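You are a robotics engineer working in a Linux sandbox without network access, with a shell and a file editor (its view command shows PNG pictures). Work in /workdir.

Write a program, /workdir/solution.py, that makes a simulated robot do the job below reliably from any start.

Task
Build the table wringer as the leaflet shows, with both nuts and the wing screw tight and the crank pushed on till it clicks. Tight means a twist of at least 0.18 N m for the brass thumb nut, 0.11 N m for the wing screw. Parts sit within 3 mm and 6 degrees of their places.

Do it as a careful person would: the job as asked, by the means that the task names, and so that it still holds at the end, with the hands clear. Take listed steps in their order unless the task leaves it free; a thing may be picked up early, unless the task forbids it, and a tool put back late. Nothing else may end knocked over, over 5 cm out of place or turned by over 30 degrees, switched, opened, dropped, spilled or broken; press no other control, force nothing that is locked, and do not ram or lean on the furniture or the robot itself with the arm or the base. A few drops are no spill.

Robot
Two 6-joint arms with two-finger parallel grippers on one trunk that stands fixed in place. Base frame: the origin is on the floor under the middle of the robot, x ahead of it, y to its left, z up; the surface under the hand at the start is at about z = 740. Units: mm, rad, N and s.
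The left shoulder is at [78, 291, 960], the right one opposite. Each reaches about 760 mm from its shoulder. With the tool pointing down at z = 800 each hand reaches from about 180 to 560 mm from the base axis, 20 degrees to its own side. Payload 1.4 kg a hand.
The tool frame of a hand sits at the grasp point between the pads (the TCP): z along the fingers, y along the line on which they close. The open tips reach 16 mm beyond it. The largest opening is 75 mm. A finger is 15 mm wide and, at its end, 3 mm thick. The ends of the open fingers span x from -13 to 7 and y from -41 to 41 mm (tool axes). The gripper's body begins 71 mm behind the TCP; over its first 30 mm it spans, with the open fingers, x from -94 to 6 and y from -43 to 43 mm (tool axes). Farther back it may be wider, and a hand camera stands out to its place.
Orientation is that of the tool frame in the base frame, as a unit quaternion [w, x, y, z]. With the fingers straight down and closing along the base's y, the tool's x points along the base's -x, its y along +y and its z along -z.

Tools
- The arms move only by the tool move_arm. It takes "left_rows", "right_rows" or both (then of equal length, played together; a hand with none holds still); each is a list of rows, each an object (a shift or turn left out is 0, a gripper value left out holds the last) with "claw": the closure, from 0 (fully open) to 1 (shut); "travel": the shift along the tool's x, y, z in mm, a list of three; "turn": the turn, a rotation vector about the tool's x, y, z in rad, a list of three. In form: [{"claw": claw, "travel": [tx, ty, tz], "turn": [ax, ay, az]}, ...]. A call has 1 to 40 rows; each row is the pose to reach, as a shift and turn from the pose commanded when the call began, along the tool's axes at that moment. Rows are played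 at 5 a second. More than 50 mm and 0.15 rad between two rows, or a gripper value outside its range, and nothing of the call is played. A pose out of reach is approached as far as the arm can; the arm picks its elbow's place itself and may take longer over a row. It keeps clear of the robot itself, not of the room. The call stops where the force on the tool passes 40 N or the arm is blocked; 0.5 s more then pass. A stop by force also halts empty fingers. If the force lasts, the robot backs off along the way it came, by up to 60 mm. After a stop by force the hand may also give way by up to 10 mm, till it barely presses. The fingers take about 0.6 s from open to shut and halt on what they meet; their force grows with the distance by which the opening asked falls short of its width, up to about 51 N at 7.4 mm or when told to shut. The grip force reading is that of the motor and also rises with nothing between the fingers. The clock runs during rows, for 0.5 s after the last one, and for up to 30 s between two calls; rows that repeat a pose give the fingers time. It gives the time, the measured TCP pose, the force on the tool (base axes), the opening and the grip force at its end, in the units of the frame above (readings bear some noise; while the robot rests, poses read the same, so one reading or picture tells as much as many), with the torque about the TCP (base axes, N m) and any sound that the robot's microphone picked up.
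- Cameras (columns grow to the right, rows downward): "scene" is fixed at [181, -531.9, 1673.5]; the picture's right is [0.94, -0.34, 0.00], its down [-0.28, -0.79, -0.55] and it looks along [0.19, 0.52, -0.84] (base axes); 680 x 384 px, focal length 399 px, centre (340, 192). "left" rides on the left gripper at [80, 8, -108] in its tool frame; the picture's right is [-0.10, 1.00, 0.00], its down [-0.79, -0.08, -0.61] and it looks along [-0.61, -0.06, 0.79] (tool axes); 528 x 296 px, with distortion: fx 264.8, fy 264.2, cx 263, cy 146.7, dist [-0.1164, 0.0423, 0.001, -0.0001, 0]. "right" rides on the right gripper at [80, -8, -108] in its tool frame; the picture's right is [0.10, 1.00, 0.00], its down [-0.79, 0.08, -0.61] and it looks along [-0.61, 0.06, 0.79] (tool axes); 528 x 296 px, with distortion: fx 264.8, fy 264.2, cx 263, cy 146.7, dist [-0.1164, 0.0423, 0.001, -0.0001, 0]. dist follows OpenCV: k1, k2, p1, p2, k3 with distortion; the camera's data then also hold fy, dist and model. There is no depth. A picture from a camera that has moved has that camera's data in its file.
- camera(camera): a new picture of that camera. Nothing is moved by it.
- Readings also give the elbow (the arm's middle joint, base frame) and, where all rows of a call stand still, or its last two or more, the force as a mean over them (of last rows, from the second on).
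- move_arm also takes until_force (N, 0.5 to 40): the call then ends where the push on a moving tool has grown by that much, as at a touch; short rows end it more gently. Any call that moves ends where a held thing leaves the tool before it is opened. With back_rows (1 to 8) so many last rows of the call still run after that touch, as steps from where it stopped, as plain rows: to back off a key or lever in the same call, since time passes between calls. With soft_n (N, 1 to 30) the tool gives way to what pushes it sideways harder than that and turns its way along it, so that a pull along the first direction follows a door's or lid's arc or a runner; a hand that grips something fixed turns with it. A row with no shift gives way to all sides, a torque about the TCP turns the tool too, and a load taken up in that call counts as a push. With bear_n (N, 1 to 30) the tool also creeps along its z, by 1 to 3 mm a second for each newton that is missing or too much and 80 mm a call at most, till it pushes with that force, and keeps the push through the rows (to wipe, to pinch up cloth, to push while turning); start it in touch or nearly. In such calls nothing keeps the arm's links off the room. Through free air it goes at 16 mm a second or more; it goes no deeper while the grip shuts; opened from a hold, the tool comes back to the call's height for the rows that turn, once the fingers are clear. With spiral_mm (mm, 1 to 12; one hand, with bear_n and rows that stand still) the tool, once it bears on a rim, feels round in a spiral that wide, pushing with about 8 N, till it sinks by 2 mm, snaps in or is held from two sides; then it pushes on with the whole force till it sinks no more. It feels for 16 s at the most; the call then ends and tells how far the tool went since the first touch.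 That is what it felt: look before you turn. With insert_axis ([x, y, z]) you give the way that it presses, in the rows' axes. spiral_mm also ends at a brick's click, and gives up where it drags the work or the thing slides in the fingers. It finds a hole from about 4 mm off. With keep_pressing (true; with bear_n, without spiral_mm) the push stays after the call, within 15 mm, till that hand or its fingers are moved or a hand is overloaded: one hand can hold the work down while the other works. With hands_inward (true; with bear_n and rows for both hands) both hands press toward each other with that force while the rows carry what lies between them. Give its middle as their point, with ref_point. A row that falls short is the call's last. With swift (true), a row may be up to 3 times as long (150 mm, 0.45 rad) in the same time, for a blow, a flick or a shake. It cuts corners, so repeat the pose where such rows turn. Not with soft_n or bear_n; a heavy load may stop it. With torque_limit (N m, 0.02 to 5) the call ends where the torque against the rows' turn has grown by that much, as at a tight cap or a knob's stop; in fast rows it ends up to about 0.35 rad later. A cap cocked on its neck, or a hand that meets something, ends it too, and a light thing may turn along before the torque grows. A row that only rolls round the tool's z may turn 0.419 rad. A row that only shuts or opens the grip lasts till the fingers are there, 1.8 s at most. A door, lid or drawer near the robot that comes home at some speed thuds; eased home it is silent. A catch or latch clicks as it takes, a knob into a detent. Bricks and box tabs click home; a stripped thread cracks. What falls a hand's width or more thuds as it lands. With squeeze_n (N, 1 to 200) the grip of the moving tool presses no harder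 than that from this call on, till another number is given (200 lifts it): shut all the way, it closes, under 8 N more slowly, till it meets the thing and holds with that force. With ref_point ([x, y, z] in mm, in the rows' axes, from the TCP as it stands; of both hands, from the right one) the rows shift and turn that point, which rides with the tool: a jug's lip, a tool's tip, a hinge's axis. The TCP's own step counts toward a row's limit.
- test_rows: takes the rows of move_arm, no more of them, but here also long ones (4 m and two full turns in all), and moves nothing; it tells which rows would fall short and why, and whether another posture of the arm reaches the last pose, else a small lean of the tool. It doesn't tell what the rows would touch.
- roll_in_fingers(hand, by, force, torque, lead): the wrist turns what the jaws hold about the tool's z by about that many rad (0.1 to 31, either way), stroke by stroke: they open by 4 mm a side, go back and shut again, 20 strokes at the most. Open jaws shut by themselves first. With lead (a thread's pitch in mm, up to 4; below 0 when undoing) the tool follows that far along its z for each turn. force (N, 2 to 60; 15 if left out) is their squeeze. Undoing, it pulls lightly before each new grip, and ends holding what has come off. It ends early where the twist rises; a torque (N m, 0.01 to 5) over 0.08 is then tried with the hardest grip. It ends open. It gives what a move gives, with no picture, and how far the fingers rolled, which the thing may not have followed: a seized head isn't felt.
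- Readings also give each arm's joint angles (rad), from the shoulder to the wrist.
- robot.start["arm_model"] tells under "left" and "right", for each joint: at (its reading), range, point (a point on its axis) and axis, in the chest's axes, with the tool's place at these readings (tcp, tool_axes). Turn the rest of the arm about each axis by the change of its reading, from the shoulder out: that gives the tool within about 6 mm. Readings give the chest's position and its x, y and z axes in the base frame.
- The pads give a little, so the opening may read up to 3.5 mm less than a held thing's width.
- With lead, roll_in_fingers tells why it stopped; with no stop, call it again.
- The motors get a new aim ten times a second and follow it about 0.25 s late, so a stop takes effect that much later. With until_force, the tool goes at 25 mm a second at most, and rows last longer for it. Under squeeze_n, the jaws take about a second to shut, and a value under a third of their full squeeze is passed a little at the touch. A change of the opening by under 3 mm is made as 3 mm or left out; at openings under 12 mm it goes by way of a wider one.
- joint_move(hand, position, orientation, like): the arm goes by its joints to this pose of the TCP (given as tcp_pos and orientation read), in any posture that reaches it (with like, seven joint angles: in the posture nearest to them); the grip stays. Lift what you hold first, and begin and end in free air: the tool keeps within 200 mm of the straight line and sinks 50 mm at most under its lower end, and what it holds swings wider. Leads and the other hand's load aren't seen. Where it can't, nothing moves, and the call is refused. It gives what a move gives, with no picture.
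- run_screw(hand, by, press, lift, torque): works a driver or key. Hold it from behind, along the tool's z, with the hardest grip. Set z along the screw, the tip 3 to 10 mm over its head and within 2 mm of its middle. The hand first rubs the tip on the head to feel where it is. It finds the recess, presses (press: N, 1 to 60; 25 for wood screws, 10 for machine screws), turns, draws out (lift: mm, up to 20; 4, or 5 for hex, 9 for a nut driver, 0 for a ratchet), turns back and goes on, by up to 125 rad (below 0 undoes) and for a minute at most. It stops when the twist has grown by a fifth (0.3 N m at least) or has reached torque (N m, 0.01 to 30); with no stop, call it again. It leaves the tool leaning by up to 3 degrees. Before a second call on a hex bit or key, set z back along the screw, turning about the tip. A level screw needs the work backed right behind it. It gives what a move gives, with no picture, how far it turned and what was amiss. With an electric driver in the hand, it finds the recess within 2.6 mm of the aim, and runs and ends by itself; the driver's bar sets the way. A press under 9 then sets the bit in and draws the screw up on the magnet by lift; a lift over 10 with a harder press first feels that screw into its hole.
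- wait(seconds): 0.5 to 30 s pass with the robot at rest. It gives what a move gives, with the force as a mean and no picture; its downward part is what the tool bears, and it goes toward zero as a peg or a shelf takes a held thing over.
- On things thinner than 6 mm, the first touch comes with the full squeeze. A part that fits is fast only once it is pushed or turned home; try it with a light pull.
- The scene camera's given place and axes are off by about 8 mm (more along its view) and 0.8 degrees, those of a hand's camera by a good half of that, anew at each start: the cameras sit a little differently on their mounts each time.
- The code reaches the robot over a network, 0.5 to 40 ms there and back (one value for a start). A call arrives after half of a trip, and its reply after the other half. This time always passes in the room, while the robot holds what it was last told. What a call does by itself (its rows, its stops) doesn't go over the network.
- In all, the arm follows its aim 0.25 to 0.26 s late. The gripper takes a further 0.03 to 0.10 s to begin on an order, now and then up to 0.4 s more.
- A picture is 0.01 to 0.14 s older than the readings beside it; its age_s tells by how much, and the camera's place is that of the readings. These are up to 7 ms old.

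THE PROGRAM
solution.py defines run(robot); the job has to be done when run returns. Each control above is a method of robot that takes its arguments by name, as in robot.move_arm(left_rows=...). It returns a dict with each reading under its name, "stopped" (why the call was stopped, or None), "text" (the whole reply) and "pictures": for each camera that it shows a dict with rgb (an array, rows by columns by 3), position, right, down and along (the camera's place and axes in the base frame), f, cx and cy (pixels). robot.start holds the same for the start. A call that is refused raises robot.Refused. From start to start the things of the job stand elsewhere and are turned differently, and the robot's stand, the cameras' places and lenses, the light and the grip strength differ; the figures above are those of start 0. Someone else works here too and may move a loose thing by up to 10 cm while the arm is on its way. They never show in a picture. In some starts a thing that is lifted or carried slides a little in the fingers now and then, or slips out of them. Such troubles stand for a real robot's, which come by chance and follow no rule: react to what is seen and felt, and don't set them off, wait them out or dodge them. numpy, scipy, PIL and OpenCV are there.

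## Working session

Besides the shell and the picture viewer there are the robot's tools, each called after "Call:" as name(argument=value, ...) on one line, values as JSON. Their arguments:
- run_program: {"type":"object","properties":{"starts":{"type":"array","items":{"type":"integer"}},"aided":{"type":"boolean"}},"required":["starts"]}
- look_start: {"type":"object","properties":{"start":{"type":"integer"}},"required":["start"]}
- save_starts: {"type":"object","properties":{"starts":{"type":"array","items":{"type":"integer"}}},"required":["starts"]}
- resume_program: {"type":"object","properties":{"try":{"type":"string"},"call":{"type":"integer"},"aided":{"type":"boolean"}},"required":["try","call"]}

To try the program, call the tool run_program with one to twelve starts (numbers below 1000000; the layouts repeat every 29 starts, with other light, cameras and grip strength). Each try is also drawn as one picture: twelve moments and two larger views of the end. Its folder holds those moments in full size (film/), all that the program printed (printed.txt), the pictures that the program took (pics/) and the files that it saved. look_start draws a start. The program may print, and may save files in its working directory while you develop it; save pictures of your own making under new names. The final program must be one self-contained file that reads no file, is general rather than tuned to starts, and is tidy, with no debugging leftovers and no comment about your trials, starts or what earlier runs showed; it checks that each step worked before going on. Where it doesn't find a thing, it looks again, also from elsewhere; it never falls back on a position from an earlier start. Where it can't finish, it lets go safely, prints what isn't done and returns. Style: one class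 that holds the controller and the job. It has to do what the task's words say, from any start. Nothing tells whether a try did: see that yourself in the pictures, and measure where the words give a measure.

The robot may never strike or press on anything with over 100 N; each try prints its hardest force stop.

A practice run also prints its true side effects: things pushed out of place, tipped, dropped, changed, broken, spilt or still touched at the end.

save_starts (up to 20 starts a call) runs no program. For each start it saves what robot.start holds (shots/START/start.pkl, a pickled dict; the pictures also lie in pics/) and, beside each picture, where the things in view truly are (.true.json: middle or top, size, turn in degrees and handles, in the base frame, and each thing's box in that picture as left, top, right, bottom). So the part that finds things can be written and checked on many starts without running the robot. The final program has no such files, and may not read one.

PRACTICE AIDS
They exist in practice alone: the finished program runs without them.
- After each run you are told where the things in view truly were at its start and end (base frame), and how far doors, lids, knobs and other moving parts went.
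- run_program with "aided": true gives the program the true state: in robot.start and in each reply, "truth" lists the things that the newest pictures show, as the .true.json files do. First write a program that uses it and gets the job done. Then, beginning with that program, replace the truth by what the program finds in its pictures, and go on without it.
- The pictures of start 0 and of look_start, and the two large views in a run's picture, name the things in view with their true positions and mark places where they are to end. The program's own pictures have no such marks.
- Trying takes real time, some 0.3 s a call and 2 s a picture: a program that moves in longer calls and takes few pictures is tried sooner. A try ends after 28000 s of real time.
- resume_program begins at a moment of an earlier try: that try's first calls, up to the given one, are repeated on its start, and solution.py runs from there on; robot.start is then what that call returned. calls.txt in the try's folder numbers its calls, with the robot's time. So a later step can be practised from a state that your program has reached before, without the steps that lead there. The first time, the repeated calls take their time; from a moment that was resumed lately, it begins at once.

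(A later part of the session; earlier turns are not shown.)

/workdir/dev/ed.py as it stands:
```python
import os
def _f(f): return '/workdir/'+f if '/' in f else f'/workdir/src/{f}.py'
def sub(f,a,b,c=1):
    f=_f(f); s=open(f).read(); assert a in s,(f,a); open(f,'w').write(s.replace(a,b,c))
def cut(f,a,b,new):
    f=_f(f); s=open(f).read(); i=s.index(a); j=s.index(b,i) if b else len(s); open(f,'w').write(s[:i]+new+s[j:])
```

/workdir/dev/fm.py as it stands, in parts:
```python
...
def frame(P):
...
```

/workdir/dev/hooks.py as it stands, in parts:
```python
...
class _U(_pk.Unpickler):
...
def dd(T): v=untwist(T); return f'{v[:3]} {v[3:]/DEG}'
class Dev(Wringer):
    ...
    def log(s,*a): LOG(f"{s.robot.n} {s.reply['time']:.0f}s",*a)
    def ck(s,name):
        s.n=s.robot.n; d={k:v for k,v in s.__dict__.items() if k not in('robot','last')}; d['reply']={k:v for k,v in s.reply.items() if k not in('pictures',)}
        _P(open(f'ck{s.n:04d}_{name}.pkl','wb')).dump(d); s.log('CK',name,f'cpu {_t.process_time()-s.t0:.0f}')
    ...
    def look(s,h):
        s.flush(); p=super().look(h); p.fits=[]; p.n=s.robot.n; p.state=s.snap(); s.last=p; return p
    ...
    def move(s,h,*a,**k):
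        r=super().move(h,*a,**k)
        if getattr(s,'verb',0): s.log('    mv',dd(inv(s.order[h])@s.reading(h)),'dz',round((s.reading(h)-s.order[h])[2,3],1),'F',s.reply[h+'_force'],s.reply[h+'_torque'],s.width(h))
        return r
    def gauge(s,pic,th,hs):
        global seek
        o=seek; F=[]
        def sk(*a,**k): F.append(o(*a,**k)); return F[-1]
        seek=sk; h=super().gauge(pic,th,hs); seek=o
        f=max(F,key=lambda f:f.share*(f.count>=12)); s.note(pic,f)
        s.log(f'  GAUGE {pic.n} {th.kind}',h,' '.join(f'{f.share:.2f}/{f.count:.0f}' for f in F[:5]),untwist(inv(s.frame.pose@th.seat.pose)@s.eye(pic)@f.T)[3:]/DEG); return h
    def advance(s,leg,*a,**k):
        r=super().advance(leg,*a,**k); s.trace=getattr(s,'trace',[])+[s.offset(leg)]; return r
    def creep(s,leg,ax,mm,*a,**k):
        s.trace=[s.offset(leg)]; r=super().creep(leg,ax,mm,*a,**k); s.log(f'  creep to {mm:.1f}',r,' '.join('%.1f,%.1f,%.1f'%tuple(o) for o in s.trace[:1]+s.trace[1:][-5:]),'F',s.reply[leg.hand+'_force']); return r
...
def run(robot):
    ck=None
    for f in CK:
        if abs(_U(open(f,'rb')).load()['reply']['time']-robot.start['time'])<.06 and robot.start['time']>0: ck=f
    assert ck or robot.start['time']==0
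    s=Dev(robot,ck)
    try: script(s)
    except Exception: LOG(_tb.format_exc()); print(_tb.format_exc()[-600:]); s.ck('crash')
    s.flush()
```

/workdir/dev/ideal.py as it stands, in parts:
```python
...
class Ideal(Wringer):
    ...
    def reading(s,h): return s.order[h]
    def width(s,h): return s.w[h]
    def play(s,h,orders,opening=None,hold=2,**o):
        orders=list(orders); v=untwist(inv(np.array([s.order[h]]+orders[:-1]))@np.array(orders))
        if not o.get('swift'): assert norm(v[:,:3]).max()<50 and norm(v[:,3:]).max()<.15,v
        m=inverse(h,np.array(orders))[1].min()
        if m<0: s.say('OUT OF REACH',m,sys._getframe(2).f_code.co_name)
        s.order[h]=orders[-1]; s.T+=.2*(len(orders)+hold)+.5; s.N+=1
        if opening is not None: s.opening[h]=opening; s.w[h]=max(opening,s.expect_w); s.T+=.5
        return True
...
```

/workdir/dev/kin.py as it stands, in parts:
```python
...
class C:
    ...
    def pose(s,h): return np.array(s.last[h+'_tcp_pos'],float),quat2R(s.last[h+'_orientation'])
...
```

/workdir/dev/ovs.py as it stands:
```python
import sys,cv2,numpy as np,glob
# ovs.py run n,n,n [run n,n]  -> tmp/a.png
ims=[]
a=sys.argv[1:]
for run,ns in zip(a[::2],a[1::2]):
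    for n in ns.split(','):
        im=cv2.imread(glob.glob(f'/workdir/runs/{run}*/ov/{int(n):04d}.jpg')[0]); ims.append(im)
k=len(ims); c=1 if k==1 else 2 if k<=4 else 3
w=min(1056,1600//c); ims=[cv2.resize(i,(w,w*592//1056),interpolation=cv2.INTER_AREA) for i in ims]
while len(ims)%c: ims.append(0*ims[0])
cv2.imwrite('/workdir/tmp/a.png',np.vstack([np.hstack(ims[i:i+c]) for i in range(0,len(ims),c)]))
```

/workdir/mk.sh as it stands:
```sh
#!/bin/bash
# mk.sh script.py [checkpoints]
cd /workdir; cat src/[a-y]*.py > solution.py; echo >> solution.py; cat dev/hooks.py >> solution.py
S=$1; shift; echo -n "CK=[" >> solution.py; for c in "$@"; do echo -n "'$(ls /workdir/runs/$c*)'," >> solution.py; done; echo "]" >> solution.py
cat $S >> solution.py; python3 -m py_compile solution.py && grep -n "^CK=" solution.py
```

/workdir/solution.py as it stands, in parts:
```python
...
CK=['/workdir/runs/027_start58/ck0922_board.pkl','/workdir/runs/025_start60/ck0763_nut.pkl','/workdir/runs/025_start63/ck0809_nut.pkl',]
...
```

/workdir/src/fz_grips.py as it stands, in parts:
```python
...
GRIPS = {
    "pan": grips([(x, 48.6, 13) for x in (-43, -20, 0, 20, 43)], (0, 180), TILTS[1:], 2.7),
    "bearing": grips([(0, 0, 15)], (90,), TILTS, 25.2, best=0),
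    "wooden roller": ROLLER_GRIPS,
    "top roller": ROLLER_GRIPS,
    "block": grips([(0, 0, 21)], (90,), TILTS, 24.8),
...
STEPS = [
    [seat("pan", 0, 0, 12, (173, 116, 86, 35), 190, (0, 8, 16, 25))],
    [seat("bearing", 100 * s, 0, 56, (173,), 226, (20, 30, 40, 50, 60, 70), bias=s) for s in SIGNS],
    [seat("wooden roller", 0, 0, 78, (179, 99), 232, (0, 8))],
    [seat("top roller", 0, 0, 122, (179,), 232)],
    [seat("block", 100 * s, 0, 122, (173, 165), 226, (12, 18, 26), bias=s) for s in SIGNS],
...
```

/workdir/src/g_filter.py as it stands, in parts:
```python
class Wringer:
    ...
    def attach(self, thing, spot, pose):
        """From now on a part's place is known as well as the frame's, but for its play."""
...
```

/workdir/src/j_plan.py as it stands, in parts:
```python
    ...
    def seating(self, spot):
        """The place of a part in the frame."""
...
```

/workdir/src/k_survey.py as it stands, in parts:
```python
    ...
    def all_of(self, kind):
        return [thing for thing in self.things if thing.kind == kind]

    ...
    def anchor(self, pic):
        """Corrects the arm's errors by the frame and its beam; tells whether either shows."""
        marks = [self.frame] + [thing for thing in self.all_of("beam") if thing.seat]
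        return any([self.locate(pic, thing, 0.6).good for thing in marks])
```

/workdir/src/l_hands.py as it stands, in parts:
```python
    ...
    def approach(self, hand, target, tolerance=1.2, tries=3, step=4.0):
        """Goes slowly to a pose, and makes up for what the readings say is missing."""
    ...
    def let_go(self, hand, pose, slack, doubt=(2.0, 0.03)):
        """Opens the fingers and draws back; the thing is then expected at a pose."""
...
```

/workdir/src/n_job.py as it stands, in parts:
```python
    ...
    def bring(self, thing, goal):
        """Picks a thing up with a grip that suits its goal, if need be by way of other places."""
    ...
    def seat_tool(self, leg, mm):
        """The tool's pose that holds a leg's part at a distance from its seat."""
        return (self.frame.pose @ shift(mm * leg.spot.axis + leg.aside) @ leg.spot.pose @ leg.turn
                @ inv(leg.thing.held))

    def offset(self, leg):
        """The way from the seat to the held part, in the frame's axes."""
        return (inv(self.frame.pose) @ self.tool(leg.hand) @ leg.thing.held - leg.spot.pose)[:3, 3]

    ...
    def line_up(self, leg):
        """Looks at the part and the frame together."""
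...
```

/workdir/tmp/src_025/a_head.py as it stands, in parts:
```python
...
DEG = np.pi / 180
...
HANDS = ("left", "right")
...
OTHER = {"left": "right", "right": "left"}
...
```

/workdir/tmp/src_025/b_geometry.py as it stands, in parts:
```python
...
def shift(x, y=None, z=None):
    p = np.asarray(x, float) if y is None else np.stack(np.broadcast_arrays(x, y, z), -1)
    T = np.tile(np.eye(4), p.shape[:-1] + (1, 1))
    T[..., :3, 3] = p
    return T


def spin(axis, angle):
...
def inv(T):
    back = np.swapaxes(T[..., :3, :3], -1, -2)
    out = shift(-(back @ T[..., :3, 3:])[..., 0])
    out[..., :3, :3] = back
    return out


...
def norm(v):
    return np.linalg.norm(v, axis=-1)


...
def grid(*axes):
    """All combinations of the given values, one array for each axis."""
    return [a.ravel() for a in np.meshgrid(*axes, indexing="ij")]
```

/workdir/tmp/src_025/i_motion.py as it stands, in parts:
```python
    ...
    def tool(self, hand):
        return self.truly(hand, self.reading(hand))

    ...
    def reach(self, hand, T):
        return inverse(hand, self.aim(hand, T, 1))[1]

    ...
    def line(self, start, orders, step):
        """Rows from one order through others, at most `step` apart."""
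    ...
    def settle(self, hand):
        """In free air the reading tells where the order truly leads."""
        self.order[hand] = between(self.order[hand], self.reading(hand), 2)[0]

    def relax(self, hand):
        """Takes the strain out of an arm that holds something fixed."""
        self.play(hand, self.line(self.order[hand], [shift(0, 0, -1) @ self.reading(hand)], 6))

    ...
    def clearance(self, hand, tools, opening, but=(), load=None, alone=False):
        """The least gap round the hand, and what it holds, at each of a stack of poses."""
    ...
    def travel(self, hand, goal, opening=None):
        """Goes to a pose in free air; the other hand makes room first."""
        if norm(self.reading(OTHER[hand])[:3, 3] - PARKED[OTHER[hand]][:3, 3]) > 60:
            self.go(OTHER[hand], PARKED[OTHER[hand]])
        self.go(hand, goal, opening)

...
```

Call:
resume_program(try="027_start58", call=922)

```text
start 58: the program ran to its end; ended at 1817 s after 102 calls; force stops 0; side effects: none; picture: runs/028_start58/film.png
truly, at the start (base frame, mm): wringer frame middle [526.0, 91.0, 849.0], turned 67.0 degrees; drip pan middle [339.0, 459.0, 750.0], turned -113.0 degrees; bronze bearing middle [317.0, 242.0, 751.0], turned -118.0 degrees; pressure block middle [446.0, -363.0, 753.0], turned 83.0 degrees; bronze bearing middle [497.0, 273.0, 751.0], turned -80.0 degrees; pressure block middle [262.0, -145.0, 753.0], turned -23.0 degrees; wooden roller middle [493.0, 433.0, 770.0], turned -11.0 degrees; top roller middle [575.0, 427.0, 770.0], turned 169.0 degrees; leaf spring middle [354.0, 53.0, 750.0], turned -90.0 degrees; top beam middle [294.0, 88.0, 750.0], turned -93.0 degrees; steel collar middle [292.0, -355.0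, 746.0], turned 101.0 degrees; feed board middle [471.0, -166.0, 746.0], turned -87.0 degrees; cloth guide middle [267.0, -210.0, 751.0], turned 142.0 degrees; steel collar middle [532.0, -188.0, 746.0], turned -20.0 degrees; feed board middle [597.0, -189.0, 746.0], turned -85.0 degrees; cloth guide middle [489.0, -281.0, 751.0], turned 111.0 degrees
truly, at the end (base frame, mm): wringer frame middle [332.0, 109.0, 849.0], turned 50.0 degrees; drip pan middle [337.0, 115.0, 764.0], turned -130.0 degrees; bronze bearing middle [271.0, 36.0, 809.0], turned -130.0 degrees; pressure block middle [271.0, 36.0, 876.0], turned 51.0 degrees; wooden roller middle [340.0, 121.0, 820.0], turned 140.0 degrees; top roller middle [337.0, 114.0, 864.0], turned 140.0 degrees; leaf spring middle [335.0, 114.0, 895.0], turned 50.0 degrees; top beam middle [335.0, 112.0, 926.0], turned -130.0 degrees; steel collar middle [412.0, 180.0, 938.0], turned -13.0 degrees; feed board middle [291.0, 150.0, 834.0], turned -130.0 degrees; cloth guide middle [340.0, 30.0, 851.0], turned 75.0 degrees; steel collar middle [258.0, 47.0, 938.0], turned 31.0 degrees; feed board middle [379.0, 75.0, 834.0], turned -130.0 degrees; cloth guide middle [418.0, 122.0, 851.0], turned -36.0 degrees; brass thumb nut middle [412.0, 179.0, 952.0], turned -79.0 degrees; brass thumb nut middle [258.0, 47.0, 952.0], turned -100.0 degrees
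```

```bash
cd /workdir; cat > dev/lg.sh <<'E'
#!/bin/bash
# lg.sh RUN [from-call] [to-call]
grep -v -e "meas .* frame" -e "appr calls" -e "end of stroke" -e "meas .* beam" /workdir/runs/$1/log.txt | awk -v a=${2:-0} -v b=${3:-99999} '($1+0>=a && $1+0<=b) || $1+0==0' | sed -e 's/  */ /g' | cut -c1-${W:-150}
E
chmod +x dev/lg.sh; dev/lg.sh 028_start58
```

```text
922 1674s INSTALL board [ 0. -57.6 86. ]
924 1683s meas 924 board share 1.00 n 144 sur 3 [ 2.6 -0.2 -1.3] [ 0.1 -0.1 0. ]
932 1695s meas 932 board share 1.00 n 168 sur 0 [ 0.4 0.5 -0.2] [-0.1 -0. 0. ]
932 1695s PLAN board right cost 3.1 tilt 10 lean 0 at [-40.1 0. 11. ] [484.9 -92. 740. ] -> [ 411.6 -271.5 777.5] cpu 0.8
932 1695s PLAN board right cost 5.3 tilt 15 lean 25 at [-13.2 2.9 -0.1] [ 411.6 -271.5 777.5] -> [375.4 90.5 826. ] cpu 0.8
935 1703s meas 935 board share 0.97 n 194 sur 5 [-3.1 -1.8 -1.2] [ 0.1 0. -0. ]
939 1708s shut 49.1 [7.4, 3.5, 4.5]
941 1710s load 941 board share 0.99 n 163 w 49.1 [ 0.3 0. -0.3] [0.2 0. 0.3]
943 1715s load 943 board share 0.99 n 163 w 49.1 [0.2 0.2 0.5] [ 0.1 -0.2 0.4]
948 1721s meas 948 board share 1.00 n 193 sur 2 [ 0.5 -1.2 0.4] [0. 0.2 0.6]
948 1721s PLAN board right cost 4.8 tilt 15 lean 25 at [-13.2 2.9 -0.1] [ 410.6 -270.4 777.5] -> [375.4 90.5 826. ] cpu 0.3
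951 1724s meas 951 board share 0.97 n 198 sur 2 [ 0.2 -0.6 -0.7] [ 0.1 -0. 0.3]
955 1730s shut 49.0 [-4.7, 0.0, 3.0]
957 1732s load 957 board share 0.97 n 198 w 49.0 [-0.9 0. 1.2] [ 0.5 -0.3 0.2]
960 1737s load 960 board share 0.99 n 198 w 49.0 [-0.9 0. 1. ] [ 0.6 -0.1 0.1]
966 1743s creep to 25.0 True -4.3,2.3,38.0 -0.9,0.4,32.5 0.0,0.5,31.1 0.3,-0.0,29.8 0.0,-0.2,27.5 -0.2,-0.2,25.1 F [0.6, -0.1, 2.2]
970 1748s creep to -1.0 True 1.1,-0.9,4.1 -0.2,-0.3,0.8 -0.1,0.3,0.0 -0.0,0.7,-0.4 F [-8.7, -5.9, 5.7]
973 1750s GAUGE 973 board [-0.6 0.2 0.2] 0.99/182 [-0.2 -0. 0. ]
973 1750s CK board cpu 7
973 1750s INSTALL guide [ 60. -57.6 98. ]
973 1750s PLAN guide right cost 3.6 tilt -30 lean 0 at [-1. 0. 13.3] [ 495.9 -263.3 740. ] -> [412.8 137.5 838. ] cpu 0.3
975 1755s meas 975 guide share 1.00 n 58 sur 0 [ 0.1 -0.3 0.6] [-0. -0. -0.]
979 1760s shut 20.0 [-6.0, -2.2, 3.4]
981 1763s load 981 guide share 0.81 n 56 w 20.0 [ 0.5 0. -0.8] [-0. -0.2 0. ]
985 1772s load 985 guide share 1.00 n 55 w 19.9 [ 0.2 0. -0.5] [-0. 0.2 0. ]
991 1777s creep to 13.0 True -1.6,-1.7,25.4 -0.1,0.6,20.2 0.4,0.3,18.3 0.9,0.2,16.9 1.1,0.3,14.2 1.0,0.5,11.7 F [-0.2, -1.1, 2.4]
994 1780s creep to -1.0 True 0.6,0.1,4.5 -0.0,0.0,2.1 0.2,0.1,-0.2 F [2.0, 0.5, 3.5]
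997 1783s GAUGE 997 guide [ 1.3 -2.9 4.4] 0.95/65 [ -1.3 3.5 -120. ]
997 1783s CK guide cpu 9
997 1783s INSTALL guide [-60. -57.6 98. ]
997 1783s PLAN guide right cost 2.2 tilt 0 lean 0 at [ 0. 0. 13.] [ 272.1 -199.2 740. ] -> [338.5 43.4 838. ] cpu 0.4
1000 1789s meas 1000 guide share 0.99 n 71 sur 0 [ 0.5 -0.5 0.2] [ 0. -0. -0.]
1004 1794s shut 19.9 [4.2, 2.6, -0.4]
1006 1796s load 1006 guide share 0.99 n 63 w 19.9 [-0.3 0. -0. ] [ 0.1 -0.7 0. ]
1009 1801s load 1009 guide share 1.00 n 27 w 19.7 [-0.4 0.1 -0.2] [0. 1. 0.]
1015 1807s creep to 13.0 True -0.8,1.0,27.9 0.5,-0.3,22.7 -0.3,-0.4,20.0 0.3,-0.3,18.3 0.7,0.4,15.7 0.3,0.2,13.2 F [0.3, -0.2, 2.8]
1019 1811s creep to -1.0 True 1.1,-0.4,3.5 0.2,0.4,0.9 0.1,0.2,0.5 -0.1,0.6,-0.0 F [4.2, 3.1, 9.6]
1022 1814s GAUGE 1022 guide None 0.00/0 0.00/0 0.00/0 [ 0. -0. -105.]
1024 1817s GAUGE 1024 guide [ 1.1 -1.1 -2.4] 0.98/60 [ -0.9 -0.1 -105. ]
1024 1817s CK guide cpu 11
```

View /workdir/runs/028_start58/film.png

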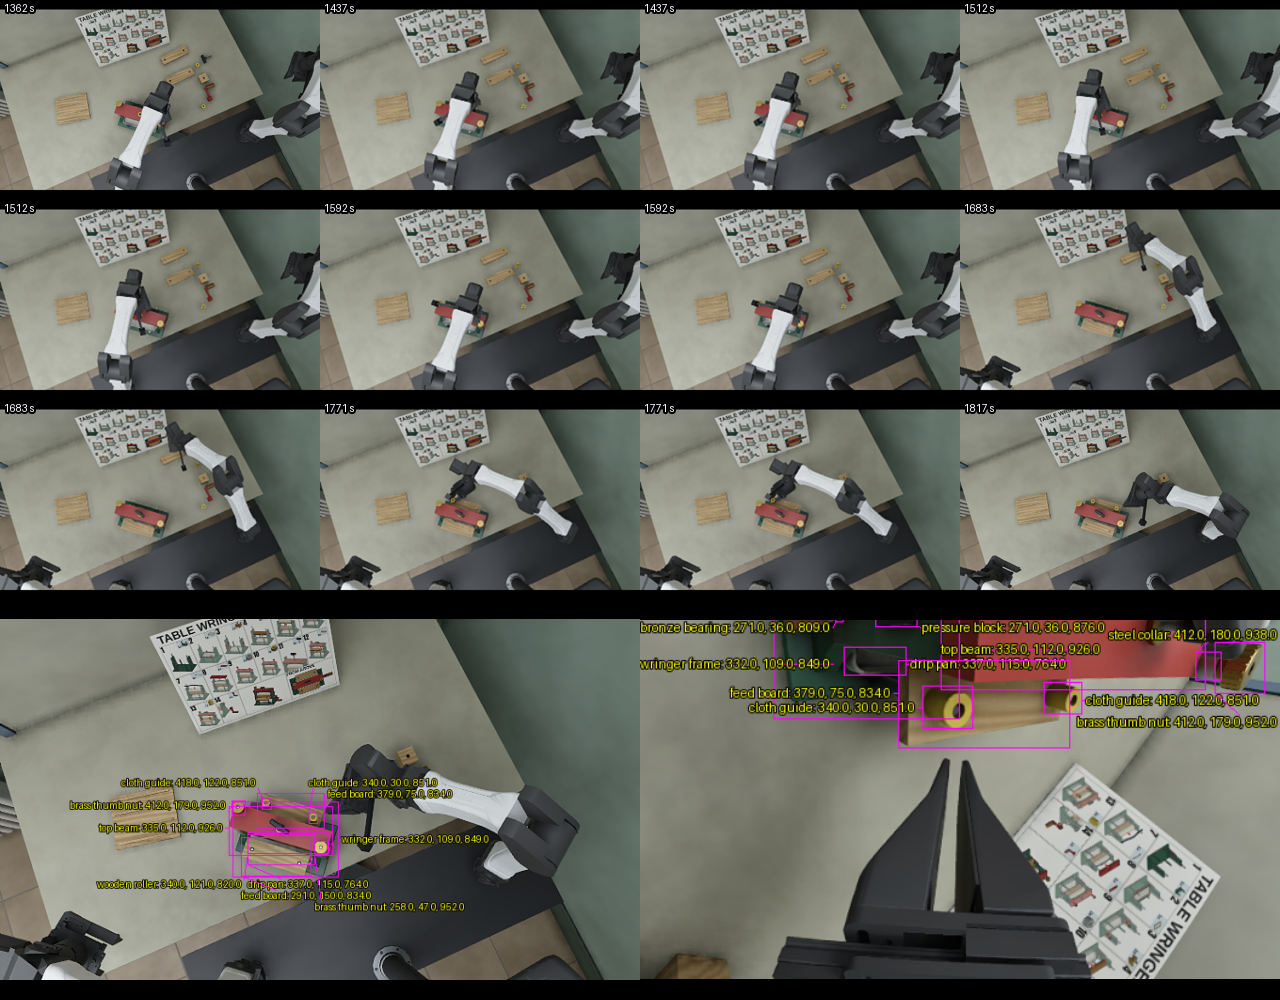

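```bash
cd /workdir; cat > dev/s12.py <<'E'
def script(s):
    sp=STEPS[-1][0]; th=s.all_of('crank')[0]
    leg=s.bring(th,s.seating(sp)); s.ck('crankheld')
    leg.thing, leg.spot, leg.aside = th, sp, np.zeros(3)
    leg.turn = inv(leg.end.pose) @ leg.end.ends[leg.last]; leg.drop=0
    s.log('turn',dd(leg.turn),'tool in frame',dd(inv(s.frame.pose)@s.seat_tool(leg,0)))
    s.travel(leg.hand, s.seat_tool(leg, sp.free)); s.settle(leg.hand)
    s.line_up(leg); s.log(s.offset(leg))
    o=OTHER[leg.hand]
    s.creep(leg,sp.axis,sp.touches[0]+8,-9); s.line_up(leg)
    s.creep(leg,sp.axis,sp.touches[0]-5,sp.touches[0]+1); s.line_up(leg)
    s.creep(leg,sp.axis,-2,99); s.line_up(leg)
    for k in range(14):
        s.advance(leg,-5*sp.axis,step=3)
        s.log('push',s.offset(leg),'lead',(inv(s.frame.pose)@s.order[leg.hand]-inv(s.frame.pose)@s.reading(leg.hand))[:3,3],'F',np.array(s.reply[leg.hand+'_force'])@s.frame.pose[:3,:3],s.width(leg.hand),s.reply['text'][-150:].replace('\n',' ') if k==0 else '')
        if k%3==2: s.line_up(leg)
        if 'click' in s.reply['text'] or s.reply['stopped']: break
    s.line_up(leg); s.ck('pushed')
E
./mk.sh dev/s12.py 028_start58/ck1024
```

```text
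2558:CK=['/workdir/runs/028_start58/ck1024_guide.pkl',]
```

Call:
resume_program(try="028_start58", call=1024)

```text
start 58: the program crashed; ended at 1817 s after 0 calls; force stops 0; side effects: none; picture: runs/029_start58/film.png
truly, at the start (base frame, mm): wringer frame middle [526.0, 91.0, 849.0], turned 67.0 degrees; drip pan middle [339.0, 459.0, 750.0], turned -113.0 degrees; bronze bearing middle [317.0, 242.0, 751.0], turned -118.0 degrees; pressure block middle [446.0, -363.0, 753.0], turned 83.0 degrees; bronze bearing middle [497.0, 273.0, 751.0], turned -80.0 degrees; pressure block middle [262.0, -145.0, 753.0], turned -23.0 degrees; wooden roller middle [493.0, 433.0, 770.0], turned -11.0 degrees; top roller middle [575.0, 427.0, 770.0], turned 169.0 degrees; leaf spring middle [354.0, 53.0, 750.0], turned -90.0 degrees; top beam middle [294.0, 88.0, 750.0], turned -93.0 degrees; steel collar middle [292.0, -355.0, 746.0], turned 101.0 degrees; feed board middle [471.0, -166.0, 746.0], turned -87.0 degrees; cloth guide middle [267.0, -210.0, 751.0], turned 142.0 degrees; steel collar middle [532.0, -188.0, 746.0], turned -20.0 degrees; feed board middle [597.0, -189.0, 746.0], turned -85.0 degrees; cloth guide middle [489.0, -281.0, 751.0], turned 111.0 degrees
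truly, at the end (base frame, mm): wringer frame middle [332.0, 109.0, 849.0], turned 50.0 degrees; drip pan middle [337.0, 115.0, 764.0], turned -130.0 degrees; bronze bearing middle [271.0, 36.0, 809.0], turned -130.0 degrees; pressure block middle [271.0, 36.0, 876.0], turned 51.0 degrees; wooden roller middle [340.0, 121.0, 820.0], turned 140.0 degrees; top beam middle [335.0, 112.0, 926.0], turned -130.0 degrees; steel collar middle [412.0, 180.0, 938.0], turned -13.0 degrees; feed board middle [291.0, 150.0, 834.0], turned -130.0 degrees; cloth guide middle [340.0, 30.0, 851.0], turned 75.0 degrees; feed board middle [379.0, 75.0, 834.0], turned -130.0 degrees; cloth guide middle [418.0, 122.0, 851.0], turned -36.0 degrees; brass thumb nut middle [412.0, 179.0, 952.0], turned -79.0 degrees; brass thumb nut middle [258.0, 47.0, 952.0], turned -100.0 degrees; wing screw middle [335.0, 112.0, 937.0], turned -149.0 degrees; screw stand middle [404.0, -275.0, 759.0], turned -90.0 degrees; roller rest middle [536.0, 435.0, 747.0], turned -101.0 degrees
Traceback (most recent call last):
  File "solution.py", line 2553, in run
    assert ck or robot.start['time']==0
           ^^^^^^^^^^^^^^^^^^^^^^^^^^^^
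AssertionError
```

```bash
cd /workdir; PYTHONPATH=dev python3 - <<'E'
from ed import *
sub('dev/hooks.py','''    for f in CK:
        if abs(_U(open(f,'rb')).load()['reply']['time']-robot.start['time'])<.06 and robot.start['time']>0: ck=f
''','''    if robot.start['time']>0: ck=min(CK,key=lambda f:abs(_U(open(f,'rb')).load()['reply']['time']-robot.start['time']))
''')
E
./mk.sh dev/s12.py 028_start58/ck1024
```

```text
2557:CK=['/workdir/runs/028_start58/ck1024_guide.pkl',]
```

Call:
resume_program(try="028_start58", call=1024)

```text
start 58: the program ran to its end; ended at 1894 s after 60 calls; force stops 0; side effects: mg crank is still touched; picture: runs/030_start58/film.png
truly, at the start (base frame, mm): wringer frame middle [526.0, 91.0, 849.0], turned 67.0 degrees; drip pan middle [339.0, 459.0, 750.0], turned -113.0 degrees; bronze bearing middle [317.0, 242.0, 751.0], turned -118.0 degrees; pressure block middle [446.0, -363.0, 753.0], turned 83.0 degrees; bronze bearing middle [497.0, 273.0, 751.0], turned -80.0 degrees; pressure block middle [262.0, -145.0, 753.0], turned -23.0 degrees; wooden roller middle [493.0, 433.0, 770.0], turned -11.0 degrees; top roller middle [575.0, 427.0, 770.0], turned 169.0 degrees; leaf spring middle [354.0, 53.0, 750.0], turned -90.0 degrees; top beam middle [294.0, 88.0, 750.0], turned -93.0 degrees; steel collar middle [292.0, -355.0, 746.0], turned 101.0 degrees; feed board middle [471.0, -166.0, 746.0], turned -87.0 degrees; cloth guide middle [267.0, -210.0, 751.0], turned 142.0 degrees; steel collar middle [532.0, -188.0, 746.0], turned -20.0 degrees; feed board middle [597.0, -189.0, 746.0], turned -85.0 degrees; cloth guide middle [489.0, -281.0, 751.0], turned 111.0 degrees
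truly, at the end (base frame, mm): wringer frame middle [331.0, 109.0, 849.0], turned 51.0 degrees; drip pan middle [336.0, 115.0, 764.0], turned -130.0 degrees; bronze bearing middle [397.0, 190.0, 809.0], turned 51.0 degrees; wooden roller middle [339.0, 119.0, 822.0], turned 138.0 degrees; top beam middle [334.0, 112.0, 926.0], turned -129.0 degrees; feed board middle [290.0, 150.0, 834.0], turned -130.0 degrees; cloth guide middle [340.0, 30.0, 851.0], turned 76.0 degrees; feed board middle [379.0, 76.0, 834.0], turned -129.0 degrees; cloth guide middle [417.0, 122.0, 851.0], turned -35.0 degrees; brass thumb nut middle [410.0, 180.0, 952.0], turned -79.0 degrees; brass thumb nut middle [258.0, 46.0, 952.0], turned -99.0 degrees; wing screw middle [334.0, 112.0, 937.0], turned -149.0 degrees; crank middle [411.0, 248.0, 806.0], turned 143.0 degrees; roller rest middle [536.0, 435.0, 747.0], turned -101.0 degrees; screw stand middle [404.0, -275.0, 759.0], turned -90.0 degrees
```

```bash
cd /workdir; W=220 dev/lg.sh 030_start58; ls runs/030_start58/ov | grep jpg | tr '\n' ' '
```

```text
1024 1817s PLAN crank right cost 2.6 tilt 10 lean 0 at [15.2 21. 0. ] [ 296.8 -238.8 751.9] -> [ 295.4 -129.1 751.9] cpu 1.4
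1024 1817s PLAN crank left cost 3.2 tilt 20 lean 0 at [15.2 35. 0. ] [ 295.4 -129.1 751.9] -> [404.7 220.4 818. ] cpu 1.4
1027 1823s meas 1027 crank share 0.82 n 110 sur 1 [ 0.8 -0.6 0.3] [ 0. -0. -0.1]
1030 1827s shut 7.1 [-4.8, -0.5, 2.2]
1032 1829s load 1032 crank share 0.98 n 71 w 7.1 [-0.1 0.2 -0.8] [-0.1 -0.3 0.4]
1034 1832s load 1034 crank share 0.96 n 71 w 7.1 [-0.2 0.2 -0.7] [-0.1 -0.3 0.4]
1039 1838s meas 1039 crank share 0.83 n 92 sur 1 [-1.7 -2. 0.1] [-0. -0. -0.6]
1039 1838s PLAN crank left cost 2.7 tilt 20 lean 0 at [15.2 35. 0. ] [ 293.3 -129.7 751.9] -> [404.7 220.4 818. ] cpu 0.6
1043 1852s meas 1043 crank share 0.83 n 201 sur 0 [ 0.7 -0.7 -0.1] [ 0. -0. 0.]
1047 1857s shut 7.4 [2.2, -1.6, 2.9]
1049 1859s load 1049 crank share 0.84 n 95 w 7.4 [-1. -0.2 0.3] [-0.1 -1.3 0.1]
1049 1859s CK crankheld cpu 4
1049 1859s turn [0. 0. 0.] [45. 0. -0.] tool in frame [135.4 33.5 54.9] [ 88.2 88.3 -54.8]
1051 1865s load 1051 crank share 0.86 n 119 w 7.4 [-1.5 -0.1 0.6] [ 0.2 -0.8 0. ]
1051 1865s [33.8 1.9 -7.2]
1054 1869s creep to 25.0 True 33.8,1.9,-7.2 32.2,-0.3,-1.2 29.0,-0.3,-0.1 25.0,0.7,-1.1 F [2.6, 0.7, -6.3]
1055 1869s load 1055 crank share 0.84 n 119 w 7.4 [-1.2 -0.1 1. ] [ 0.2 -0.2 -0. ]
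1061 1874s creep to 12.0 True 25.6,0.4,-2.0 19.4,0.6,-0.2 17.1,0.4,0.1 14.8,0.2,-0.1 13.2,-0.3,0.7 12.9,-0.5,0.7 F [1.9, 4.1, -3.9]
1062 1874s load 1062 crank share 0.91 n 120 w 7.4 [-1.5 -0. 0.8] [ 0.2 -0.6 -0.2]
1064 1876s creep to -2.0 False 13.8,-0.5,1.3 13.2,-0.6,1.4 12.5,-0.9,1.5 F [1.9, 4.7, -4.4]
1065 1876s load 1065 crank share 0.92 n 119 w 7.4 [-1.5 -0.1 0.9] [ 0.2 -0.7 -0.1]
1066 1878s push [ 5.7 -0.7 1.5] lead [-1.1 0.1 3. ] F [ 3. -0.3 -1.9] 7.4 .571, -2.618] chest position: [-0.0, -0.1, 960.2] chest axes: [[1.0, 0.0, 0.0], [0.0, 1.0, 0.0], [0.0, 0.0, 1.0]] stops so far: 8, the hardest at 
1067 1879s push [ 0.8 -0.9 2. ] lead [-1.4 0.3 2.4] F [ 4.5 -0.2 -4.8] 7.4 
1068 1880s push [-0.2 -0.6 1.7] lead [-5.1 -0.1 2.6] F [ 5.8 0.4 -0.4] 7.4 
1069 1880s load 1069 crank share 0.86 n 121 w 7.4 [-1.5 -0. 1.1] [ 0.2 -0.5 -0.2]
1070 1881s push [-0.4 -1.2 1.8] lead [-9.7 0.3 2.2] F [ 7.3 0.6 -3.4] 7.4 
1071 1882s push [-1.3 -1. 2.3] lead [-13.7 -0. 1.3] F [ 9.1 -1. -6.8] 7.4 
1072 1883s push [-2.1 -1.3 1.7] lead [-18. 0.2 1.6] F [10.6 2.1 -3.7] 7.4 
1073 1883s load 1073 crank share 0.88 n 120 w 7.4 [-1.4 0. 1.1] [ 0.3 -0.1 -0.4]
1074 1885s push [-1.4 -1.3 1.4] lead [-22.1 0. 1.3] F [14.4 1.8 -6.6] 7.6 
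1075 1886s push [-2.5 -0.4 0.8] lead [-25.8 -1. 1.6] F [15.5 -0.9 -6.6] 7.8 
1076 1887s push [-3.8 -0.2 0.2] lead [-29.1 -1.3 1.9] F [17.8 -3.2 -8.5] 8.1 
1077 1887s load 1077 crank share 0.57 n 121 w 8.1 [-1.4 0. 1.1] [ 0.3 -0.1 -0.4]
1078 1888s push [-4.5 -0.3 1. ] lead [-33.3 -1.3 1.1] F [19.5 -2.1 -1.1] 8.4 
1079 1890s push [-5.1 0.2 2.2] lead [-37.6 -1.8 -0.2] F [21.9 -4.4 -4.8] 8.5 
1080 1891s push [-5.8 -0.5 2.1] lead [-41.6 -1.2 -0.4] F [23.3 -0.7 0. ] 9.0 
1081 1891s load 1081 crank share 0.39 n 125 w 9.0 [-1.4 0. 1.1] [ 0.3 -0.1 -0.4]
1082 1892s push [-6.6 -0. 3. ] lead [-45.9 -1.7 -1.4] F [25.1 -1.3 -5.9] 9.2 
1083 1894s push [-7.5 0.8 3.5] lead [-49.7 -2.6 -2. ] F [27.6 -2. -1.1] 9.7 
1084 1894s load 1084 crank share 0.33 n 127 w 9.7 [-1.4 0. 1.1] [ 0.3 -0.1 -0.4]
1084 1894s CK pushed cpu 7
1027.jpg 1032.jpg 1034.jpg 1039.jpg 1043.jpg 1049.jpg 1051.jpg 1055.jpg 1062.jpg 1065.jpg 1069.jpg 1073.jpg 1077.jpg 1081.jpg 1084.jpg 
```

```bash
cd /workdir; python3 dev/ovs.py 030_start58 1043,1051,1062,1069,1077,1084
```

```text
(no output)
```

View /workdir/tmp/a.png

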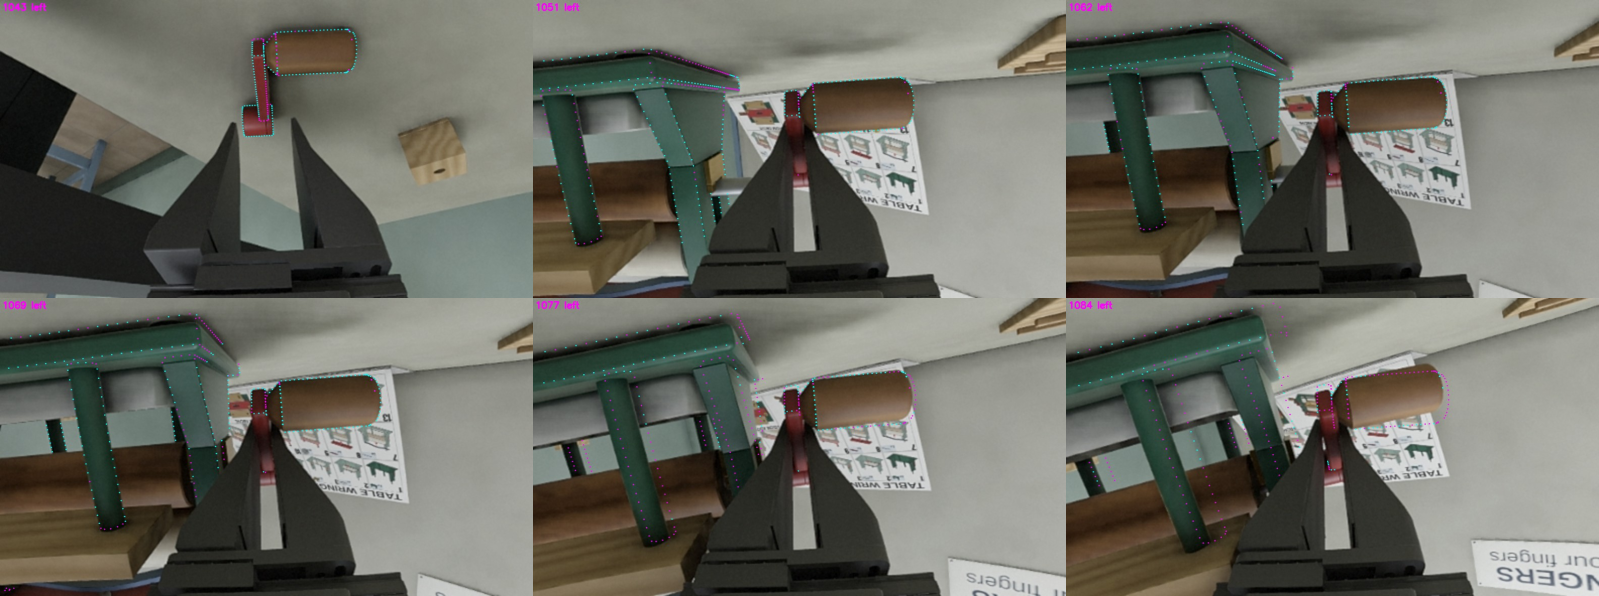

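```bash
cd /workdir; export OMP_NUM_THREADS=1; sed -n 1,40p dev/dims.py | cut -c1-200; cat > dev/s12.py <<'E'
def tr(s):
    s.robot.camera(camera='scene'); T=s.robot.truth
    s.log('TRUTH',[(t.get('name'),t.get('middle'),t.get('turn') or t.get('turned')) for t in T if any(k in t.get('name','') for k in('frame','crank','wooden'))])
def script(s):
    sp=STEPS[-1][0]; th=s.all_of('crank')[0]; h='left'
    k=norm((GRIPS['crank'].poses-th.grip).reshape(-1,16)).argmin()
    leg=Record(hand=h,thing=th,spot=sp,aside=np.zeros(3),turn=spin('x',45*DEG),drop=0)
    s.travel(leg.hand, s.seat_tool(leg, sp.free)); s.settle(leg.hand)
    s.line_up(leg); s.log(s.offset(leg)); s.log(str(s.robot.truth)[:600])
    s.creep(leg,sp.axis,sp.touches[0]+8,-9); s.line_up(leg)
    s.creep(leg,sp.axis,sp.touches[0]-2,sp.touches[0]+1)
    for k in range(6):
        s.advance(leg,-5*sp.axis,step=3)
        s.log('push',s.offset(leg),'lead',(inv(s.frame.pose)@s.order[leg.hand]-inv(s.frame.pose)@s.reading(leg.hand))[:3,3],'F',np.array(s.reply[leg.hand+'_force'])@s.frame.pose[:3,:3],s.width(leg.hand))
    s.relax(h); s.line_up(leg); tr(s)
    s.let_go(h,s.seat_tool(leg,0)@th.held,8); s.attach(th,sp,s.frame.pose@sp.pose)
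    s.robot.wait(seconds=2); s.gauge(s.look(h),th,[0]); tr(s); s.ck('loose')
    az,el,roll=grid(np.arange(-90,91,30),np.arange(10,76,10),np.arange(0,360,30))
    P=shift(21.4,0,0)@spin('x',az*DEG)@spin('y',-(90+el)*DEG)@spin('z',roll*DEG)@shift(-1,0,-16)
    base=s.frame.pose@shift(120,0,78); best=(-9,)
    for hh in HANDS:
        T=base@P; ax=s.frame.pose[:3,0]
        m=np.min([s.reach(hh,shift(d*ax)@T) for d in (25,0,-60)],0)
        g=np.minimum(s.clearance(hh,shift(-4*ax)@T,0,[th],alone=True),s.clearance(hh,shift(25*ax)@T,0,alone=True))
        v=np.where((m>0.05)&(g>4),np.minimum(m,.25)*4+np.minimum(g,15)/15-el/60,-9); k=v.argmax()
        s.log(hh,(v>-9).sum(),v[k],az[k],el[k],roll[k],m[k],g[k]); best=max(best,(v[k],hh,T[k]),key=lambda b:b[0])
    _,h,T=best
    s.travel(h,shift(25*ax)@T,0); s.settle(h); s.gauge(s.look(h),th,[0]); T=s.frame.pose@inv(base@shift(-120,0,-78))@T; ax=s.frame.pose[:3,0]
    s.approach(h,shift(5*ax)@T,1.2,3); s.anchor(s.look(h)); o=s.order[h]
    for k in range(1,20):
        s.play(h,s.line(s.order[h],[shift(-5*k*ax)@o],3),hold=1)
        s.log('push',(inv(s.frame.pose)@s.tool(h)-inv(s.frame.pose)@T)[:3,3],'lead',(inv(s.frame.pose)@s.order[h]-inv(s.frame.pose)@s.reading(h))[:3,3],'F',np.array(s.reply[h+'_force'])@s.frame.pose[:3,:3])
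        if 'click' in s.reply['text'] or s.reply['stopped']: s.log(s.reply['text'][-400:],list(s.reply)); break
        if k%3==0: s.look(h)
    s.look(h); tr(s); s.move(h,shift(25*ax)@T,8); s.gauge(s.look(h),th,[0]); tr(s); s.ck('pushed')
E
./mk.sh dev/s12.py 030_start58/ck1049
```

```text
import sys; sys.path.insert(0,'/workdir/dev')
from off import *
def gather(kind,runs,near=230):
    S=[]
    for run in runs:
        for f in sorted(glob.glob(f'/workdir/runs/{run}/ov/*.pkl')):
            n=int(f[-8:-4]); pic,st=loadpic(run,n)
            if not st['things'] or pic.hand not in st['mount']: continue
            eye=true_tool(pic.hand,pic.q,st['errors'][pic.hand])@st['mount'][pic.hand]
            for t in st['things']:
                if t.kind!=kind or t.lost or t.seat: continue
                if t.hand and t.hand!=pic.hand: continue
                T=inv(st['mount'][pic.hand])@t.held if t.hand else inv(eye)@t.pose
                if norm(T[:3,3])>near or in_view(pic,apply(T,t.model.points)).mean()<(.3 if t.hand else .8): continue
                oth=[(o.model,inv(eye)@o.pose) for o in st['things'] if o is not t and not o.hand and not o.lost and norm(o.pose[:3,3]-eye[:3,3])<450]
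                if t.hand:
                    J=untwist(inv(t.held)@twist(1e-4*np.eye(6))@t.held).T/1e-4; sp=J@np.diag(np.array([2,.3,2,.012,.04,.012])**2)@J.T
                else:
                    R=t.pose[:3,:3]; sp=np.zeros((6,6)); sp[:3,:3]=R.T@np.diag([9,9,.4])@R; sp[3:,3:]=R.T@np.diag([1e-5,1e-5,.01])@R
                f=fit_edges(pic,t.model,T,sp,oth,reaches=(6,4,2.5))
                if f.share>.55: S.append(Record(pic=pic,T=T,T1=f.T,sp=sp,oth=oth,held=bool(t.hand),tag=(run,n),share=f.share))
    return S
def cost(M,S):
    c=0
    for s in S:
        f=fit_edges(s.pic,M,s.T,s.sp,s.oth,start=s.T1,reaches=(2.5,)); e=f.edges; v=untwist(inv(s.T)@f.T)
        w=e.weights*e.plain; c+=np.average(np.where(e.weight>0,e.miss**2/(e.miss**2+.5),1),weights=w)+.002*v@np.linalg.solve(s.sp,v); s.f=f
    return c/len(S)
def tune(make,p,S,steps=(.5,.25,.12)):
    p=dict(p); best=cost(make(**p),S); print('start',round(best,3),np.mean([s.f.share for s in S]).round(2))
    for st in steps:
        for k in p:
            for d in (st,-st):
                ok=False
                while True:
                    q={**p,k:round(p[k]+d,2)}; c=cost(make(**q),S)
                    if c<best-2e-4:
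                        p,best,ok=q,c,True
                        for s in S: s.T1=s.f.T
                    else: break
2557:CK=['/workdir/runs/030_start58/ck1049_crankheld.pkl',]
```

Call:
resume_program(try="030_start58", call=1049, aided=true)

```text
start 58: the program ran to its end; ended at 1888 s after 24 calls; force stops 0; side effects: none; picture: runs/031_start58/film.png
truly, at the start (base frame, mm): wringer frame middle [526.0, 91.0, 849.0], turned 67.0 degrees; drip pan middle [339.0, 459.0, 750.0], turned -113.0 degrees; bronze bearing middle [317.0, 242.0, 751.0], turned -118.0 degrees; pressure block middle [446.0, -363.0, 753.0], turned 83.0 degrees; bronze bearing middle [497.0, 273.0, 751.0], turned -80.0 degrees; pressure block middle [262.0, -145.0, 753.0], turned -23.0 degrees; wooden roller middle [493.0, 433.0, 770.0], turned -11.0 degrees; top roller middle [575.0, 427.0, 770.0], turned 169.0 degrees; leaf spring middle [354.0, 53.0, 750.0], turned -90.0 degrees; top beam middle [294.0, 88.0, 750.0], turned -93.0 degrees; steel collar middle [292.0, -355.0, 746.0], turned 101.0 degrees; feed board middle [471.0, -166.0, 746.0], turned -87.0 degrees; cloth guide middle [267.0, -210.0, 751.0], turned 142.0 degrees; steel collar middle [532.0, -188.0, 746.0], turned -20.0 degrees; feed board middle [597.0, -189.0, 746.0], turned -85.0 degrees; cloth guide middle [489.0, -281.0, 751.0], turned 111.0 degrees
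truly, at the end (base frame, mm): wringer frame middle [332.0, 109.0, 849.0], turned 50.0 degrees; drip pan middle [337.0, 115.0, 764.0], turned -130.0 degrees; bronze bearing middle [399.0, 189.0, 809.0], turned 50.0 degrees; wooden roller middle [341.0, 119.0, 820.0], turned 140.0 degrees; top roller middle [336.0, 113.0, 864.0], turned 140.0 degrees; leaf spring middle [334.0, 113.0, 895.0], turned 50.0 degrees; top beam middle [335.0, 112.0, 926.0], turned -130.0 degrees; feed board middle [291.0, 150.0, 834.0], turned -130.0 degrees; cloth guide middle [340.0, 30.0, 851.0], turned 75.0 degrees; feed board middle [379.0, 75.0, 834.0], turned -130.0 degrees; cloth guide middle [418.0, 122.0, 851.0], turned -36.0 degrees; brass thumb nut middle [412.0, 179.0, 952.0], turned -79.0 degrees; brass thumb nut middle [258.0, 47.0, 952.0], turned -100.0 degrees; wing screw middle [335.0, 112.0, 937.0], turned -149.0 degrees; crank middle [434.0, 235.0, 786.0], turned -137.0 degrees; roller rest middle [536.0, 435.0, 747.0], turned -101.0 degrees
Traceback (most recent call last):
  File "solution.py", line 2554, in run
    try: script(s)
         ~~~~~~^^^
  File "solution.py", line 2584, in script
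    _,h,T=best
    ^^^^^
ValueError: not enough values to unpack (expected 3, got 1)
```

```bash
cd /workdir; W=700 dev/lg.sh 031_start58; ls runs/031_start58/ov | grep jpg | tr '\n' ' '
```

```text
1051 1866s load 1051 crank share 0.84 n 119 w 7.4 [-1.5 -0.1 0.7] [ 0.2 -0.7 0. ]
1051 1866s [34.1 1.7 -7.5]
1051 1866s [{'name': 'wringer frame', 'centre': [332.0, 109.0, 849.0], 'size': [242.0, 140.0, 218.0], 'yaw': 50.0, 'tilt': 0, 'foot_top_z': [740.0, 958.0]}, {'name': 'drip pan', 'centre': [337.0, 115.0, 764.0], 'size': [178.0, 100.0, 20.0], 'yaw': -130.0, 'tilt': 0, 'foot_top_z': [754.0, 774.0]}, {'name': 'bronze bearing', 'centre': [399.0, 189.0, 809.0], 'size': [25.0, 28.0, 22.0], 'yaw': 50.0, 'tilt': 0, 'foot_top_z': [798.0, 820.0]}, {'name': 'bronze bearing', 'centre': [271.0, 36.0, 809.0], 'size': [25.0, 28.0, 22.0], 'yaw': -130.0, 'tilt': 0, 'foot_top_z': [798.0, 820.0]}, {'name': 'pressure block',
1054 1869s creep to 25.0 True 34.1,1.7,-7.5 33.7,-0.7,-0.4 29.3,0.3,-0.7 25.7,0.3,-0.8 F [1.5, 0.9, -6.8]
1055 1869s load 1055 crank share 0.86 n 120 w 7.4 [-1.4 -0.1 1. ] [ 0.1 -0.5 0. ]
1059 1873s creep to 15.0 True 26.1,0.1,-1.1 22.0,0.3,-1.0 19.6,0.1,-0.5 17.2,-0.2,-0.1 14.3,-0.5,0.5 F [3.5, 2.0, -5.9]
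1060 1874s push [12.7 -0.5 0.8] lead [-0.2 -0.3 3.3] F [ 3.7 -0. -5.5] 7.4
1061 1875s push [ 8.6 -0.3 1.6] lead [-1. -0.5 2.4] F [ 2.8 -0.1 -5.1] 7.4
1062 1876s push [ 1. -0.2 1.6] lead [ 1.5 -0.6 2.7] F [ 3.1 -1.4 -6.1] 7.4
1063 1878s push [-0.1 -0.5 1.9] lead [-2.4 -0.2 2.2] F [ 3.9 -0.5 -6.1] 7.4
1064 1879s push [-1.3 -1. 1.5] lead [-5.8 0.1 2.3] F [ 5.2 1.5 -2.2] 7.4
1065 1880s push [-1.9 -1.1 1.8] lead [-10.3 0.2 1.7] F [ 7.1 1. -4.3] 7.4
1067 1881s load 1067 crank share 0.89 n 121 w 7.4 [-1.5 -0. 1. ] [ 0.4 -0.6 -0.4]
1068 1881s TRUTH [('wringer frame', None, None), ('wooden roller', None, None)]
1072 1885s GAUGE 1072 crank None 0.32/135 [ 0. -0.2 0.8]
1073 1885s TRUTH [('wringer frame', None, None), ('wooden roller', None, None)]
1073 1885s CK loose cpu 1
1073 1885s left 0 -9.0 -90 10 0 -1.1041617610343932 -16.220903396606445
1073 1885s right 0 -9.0 -90 10 0 -2.706257134103276 -34.070674419403076
Traceback (most recent call last):
 File "solution.py", line 2554, in run
 try: script(s)
 ~~~~~~^^^
 File "solution.py", line 2584, in script
 _,h,T=best
 ^^^^^
ValueError: not enough values to unpack (expected 3, got 1)

1073 1885s CK crash cpu 2
1051.jpg 1055.jpg 1067.jpg 1072.jpg 
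```

```bash
cd /workdir; python3 - <<'E'
import cv2,glob
a=cv2.imread('runs/031_start58/ov/1072.jpg'); print(sorted(glob.glob('runs/031_start58/film/*')),sorted(glob.glob('runs/031_start58/pics/*')))
import numpy as np
f=sorted(glob.glob('runs/031_start58/pics/*left*.png'))[-1]; b=cv2.resize(cv2.imread(f),None,fx=2,fy=2,interpolation=cv2.INTER_CUBIC)
cv2.imwrite('tmp/a.png',np.vstack([a,(255*(b/255.)**.7).astype('u1')]))
E
python3 - <<'E'
import json,glob
f=sorted(glob.glob('/workdir/shots/*/pics/*scene*.true.json'))[:6]
seen={}
for g in f:
    d=json.load(open(g)); d=d if isinstance(d,list) else d.get('things',d)
    for t in d: seen.setdefault(t['name'],t.get('size'))
print(seen)
E
```

```text
['runs/031_start58/film/00_1817s.png', 'runs/031_start58/film/01_1817s.png', 'runs/031_start58/film/02_1881s.png', 'runs/031_start58/film/03_1881s.png', 'runs/031_start58/film/04_1881s.png', 'runs/031_start58/film/05_1881s.png', 'runs/031_start58/film/06_1888s.png', 'runs/031_start58/film/07_1888s.png', 'runs/031_start58/film/08_1888s.png', 'runs/031_start58/film/09_1888s.png', 'runs/031_start58/film/10_1888s.png', 'runs/031_start58/film/11_1888s.png'] ['runs/031_start58/pics/1115_left.json', 'runs/031_start58/pics/1115_left.png', 'runs/031_start58/pics/1117_left.json', 'runs/031_start58/pics/1117_left.png', 'runs/031_start58/pics/1121_left.json', 'runs/031_start58/pics/1121_left.png', 'runs/031_start58/pics/1133_left.json', 'runs/031_start58/pics/1133_left.png', 'runs/031_start58/pics/1134_scene.json', 'runs/031_start58/pics/1134_scene.png', 'runs/031_start58/pics/1138_left.json', 'runs/031_start58/pics/1138_left.png', 'runs/031_start58/pics/1139_scene.json', 'runs/031_start58/pics/1139_scene.png']
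{'wringer frame': [242.0, 140.0, 218.0], 'drip pan': [178.0, 100.0, 20.0], 'bronze bearing': [25.0, 28.0, 22.0], 'pressure block': [25.0, 28.0, 26.0], 'wooden roller': [44.0, 44.0, 253.0], 'top roller': [44.0, 44.0, 232.0], 'leaf spring': [236.0, 12.0, 21.0], 'top beam': [228.0, 54.0, 20.0], 'steel collar': [20.0, 19.0, 12.0], 'feed board': [160.0, 50.0, 12.0], 'cloth guide': [21.0, 20.0, 22.0], 'brass thumb nut': [28.0, 27.0, 17.0]}
```

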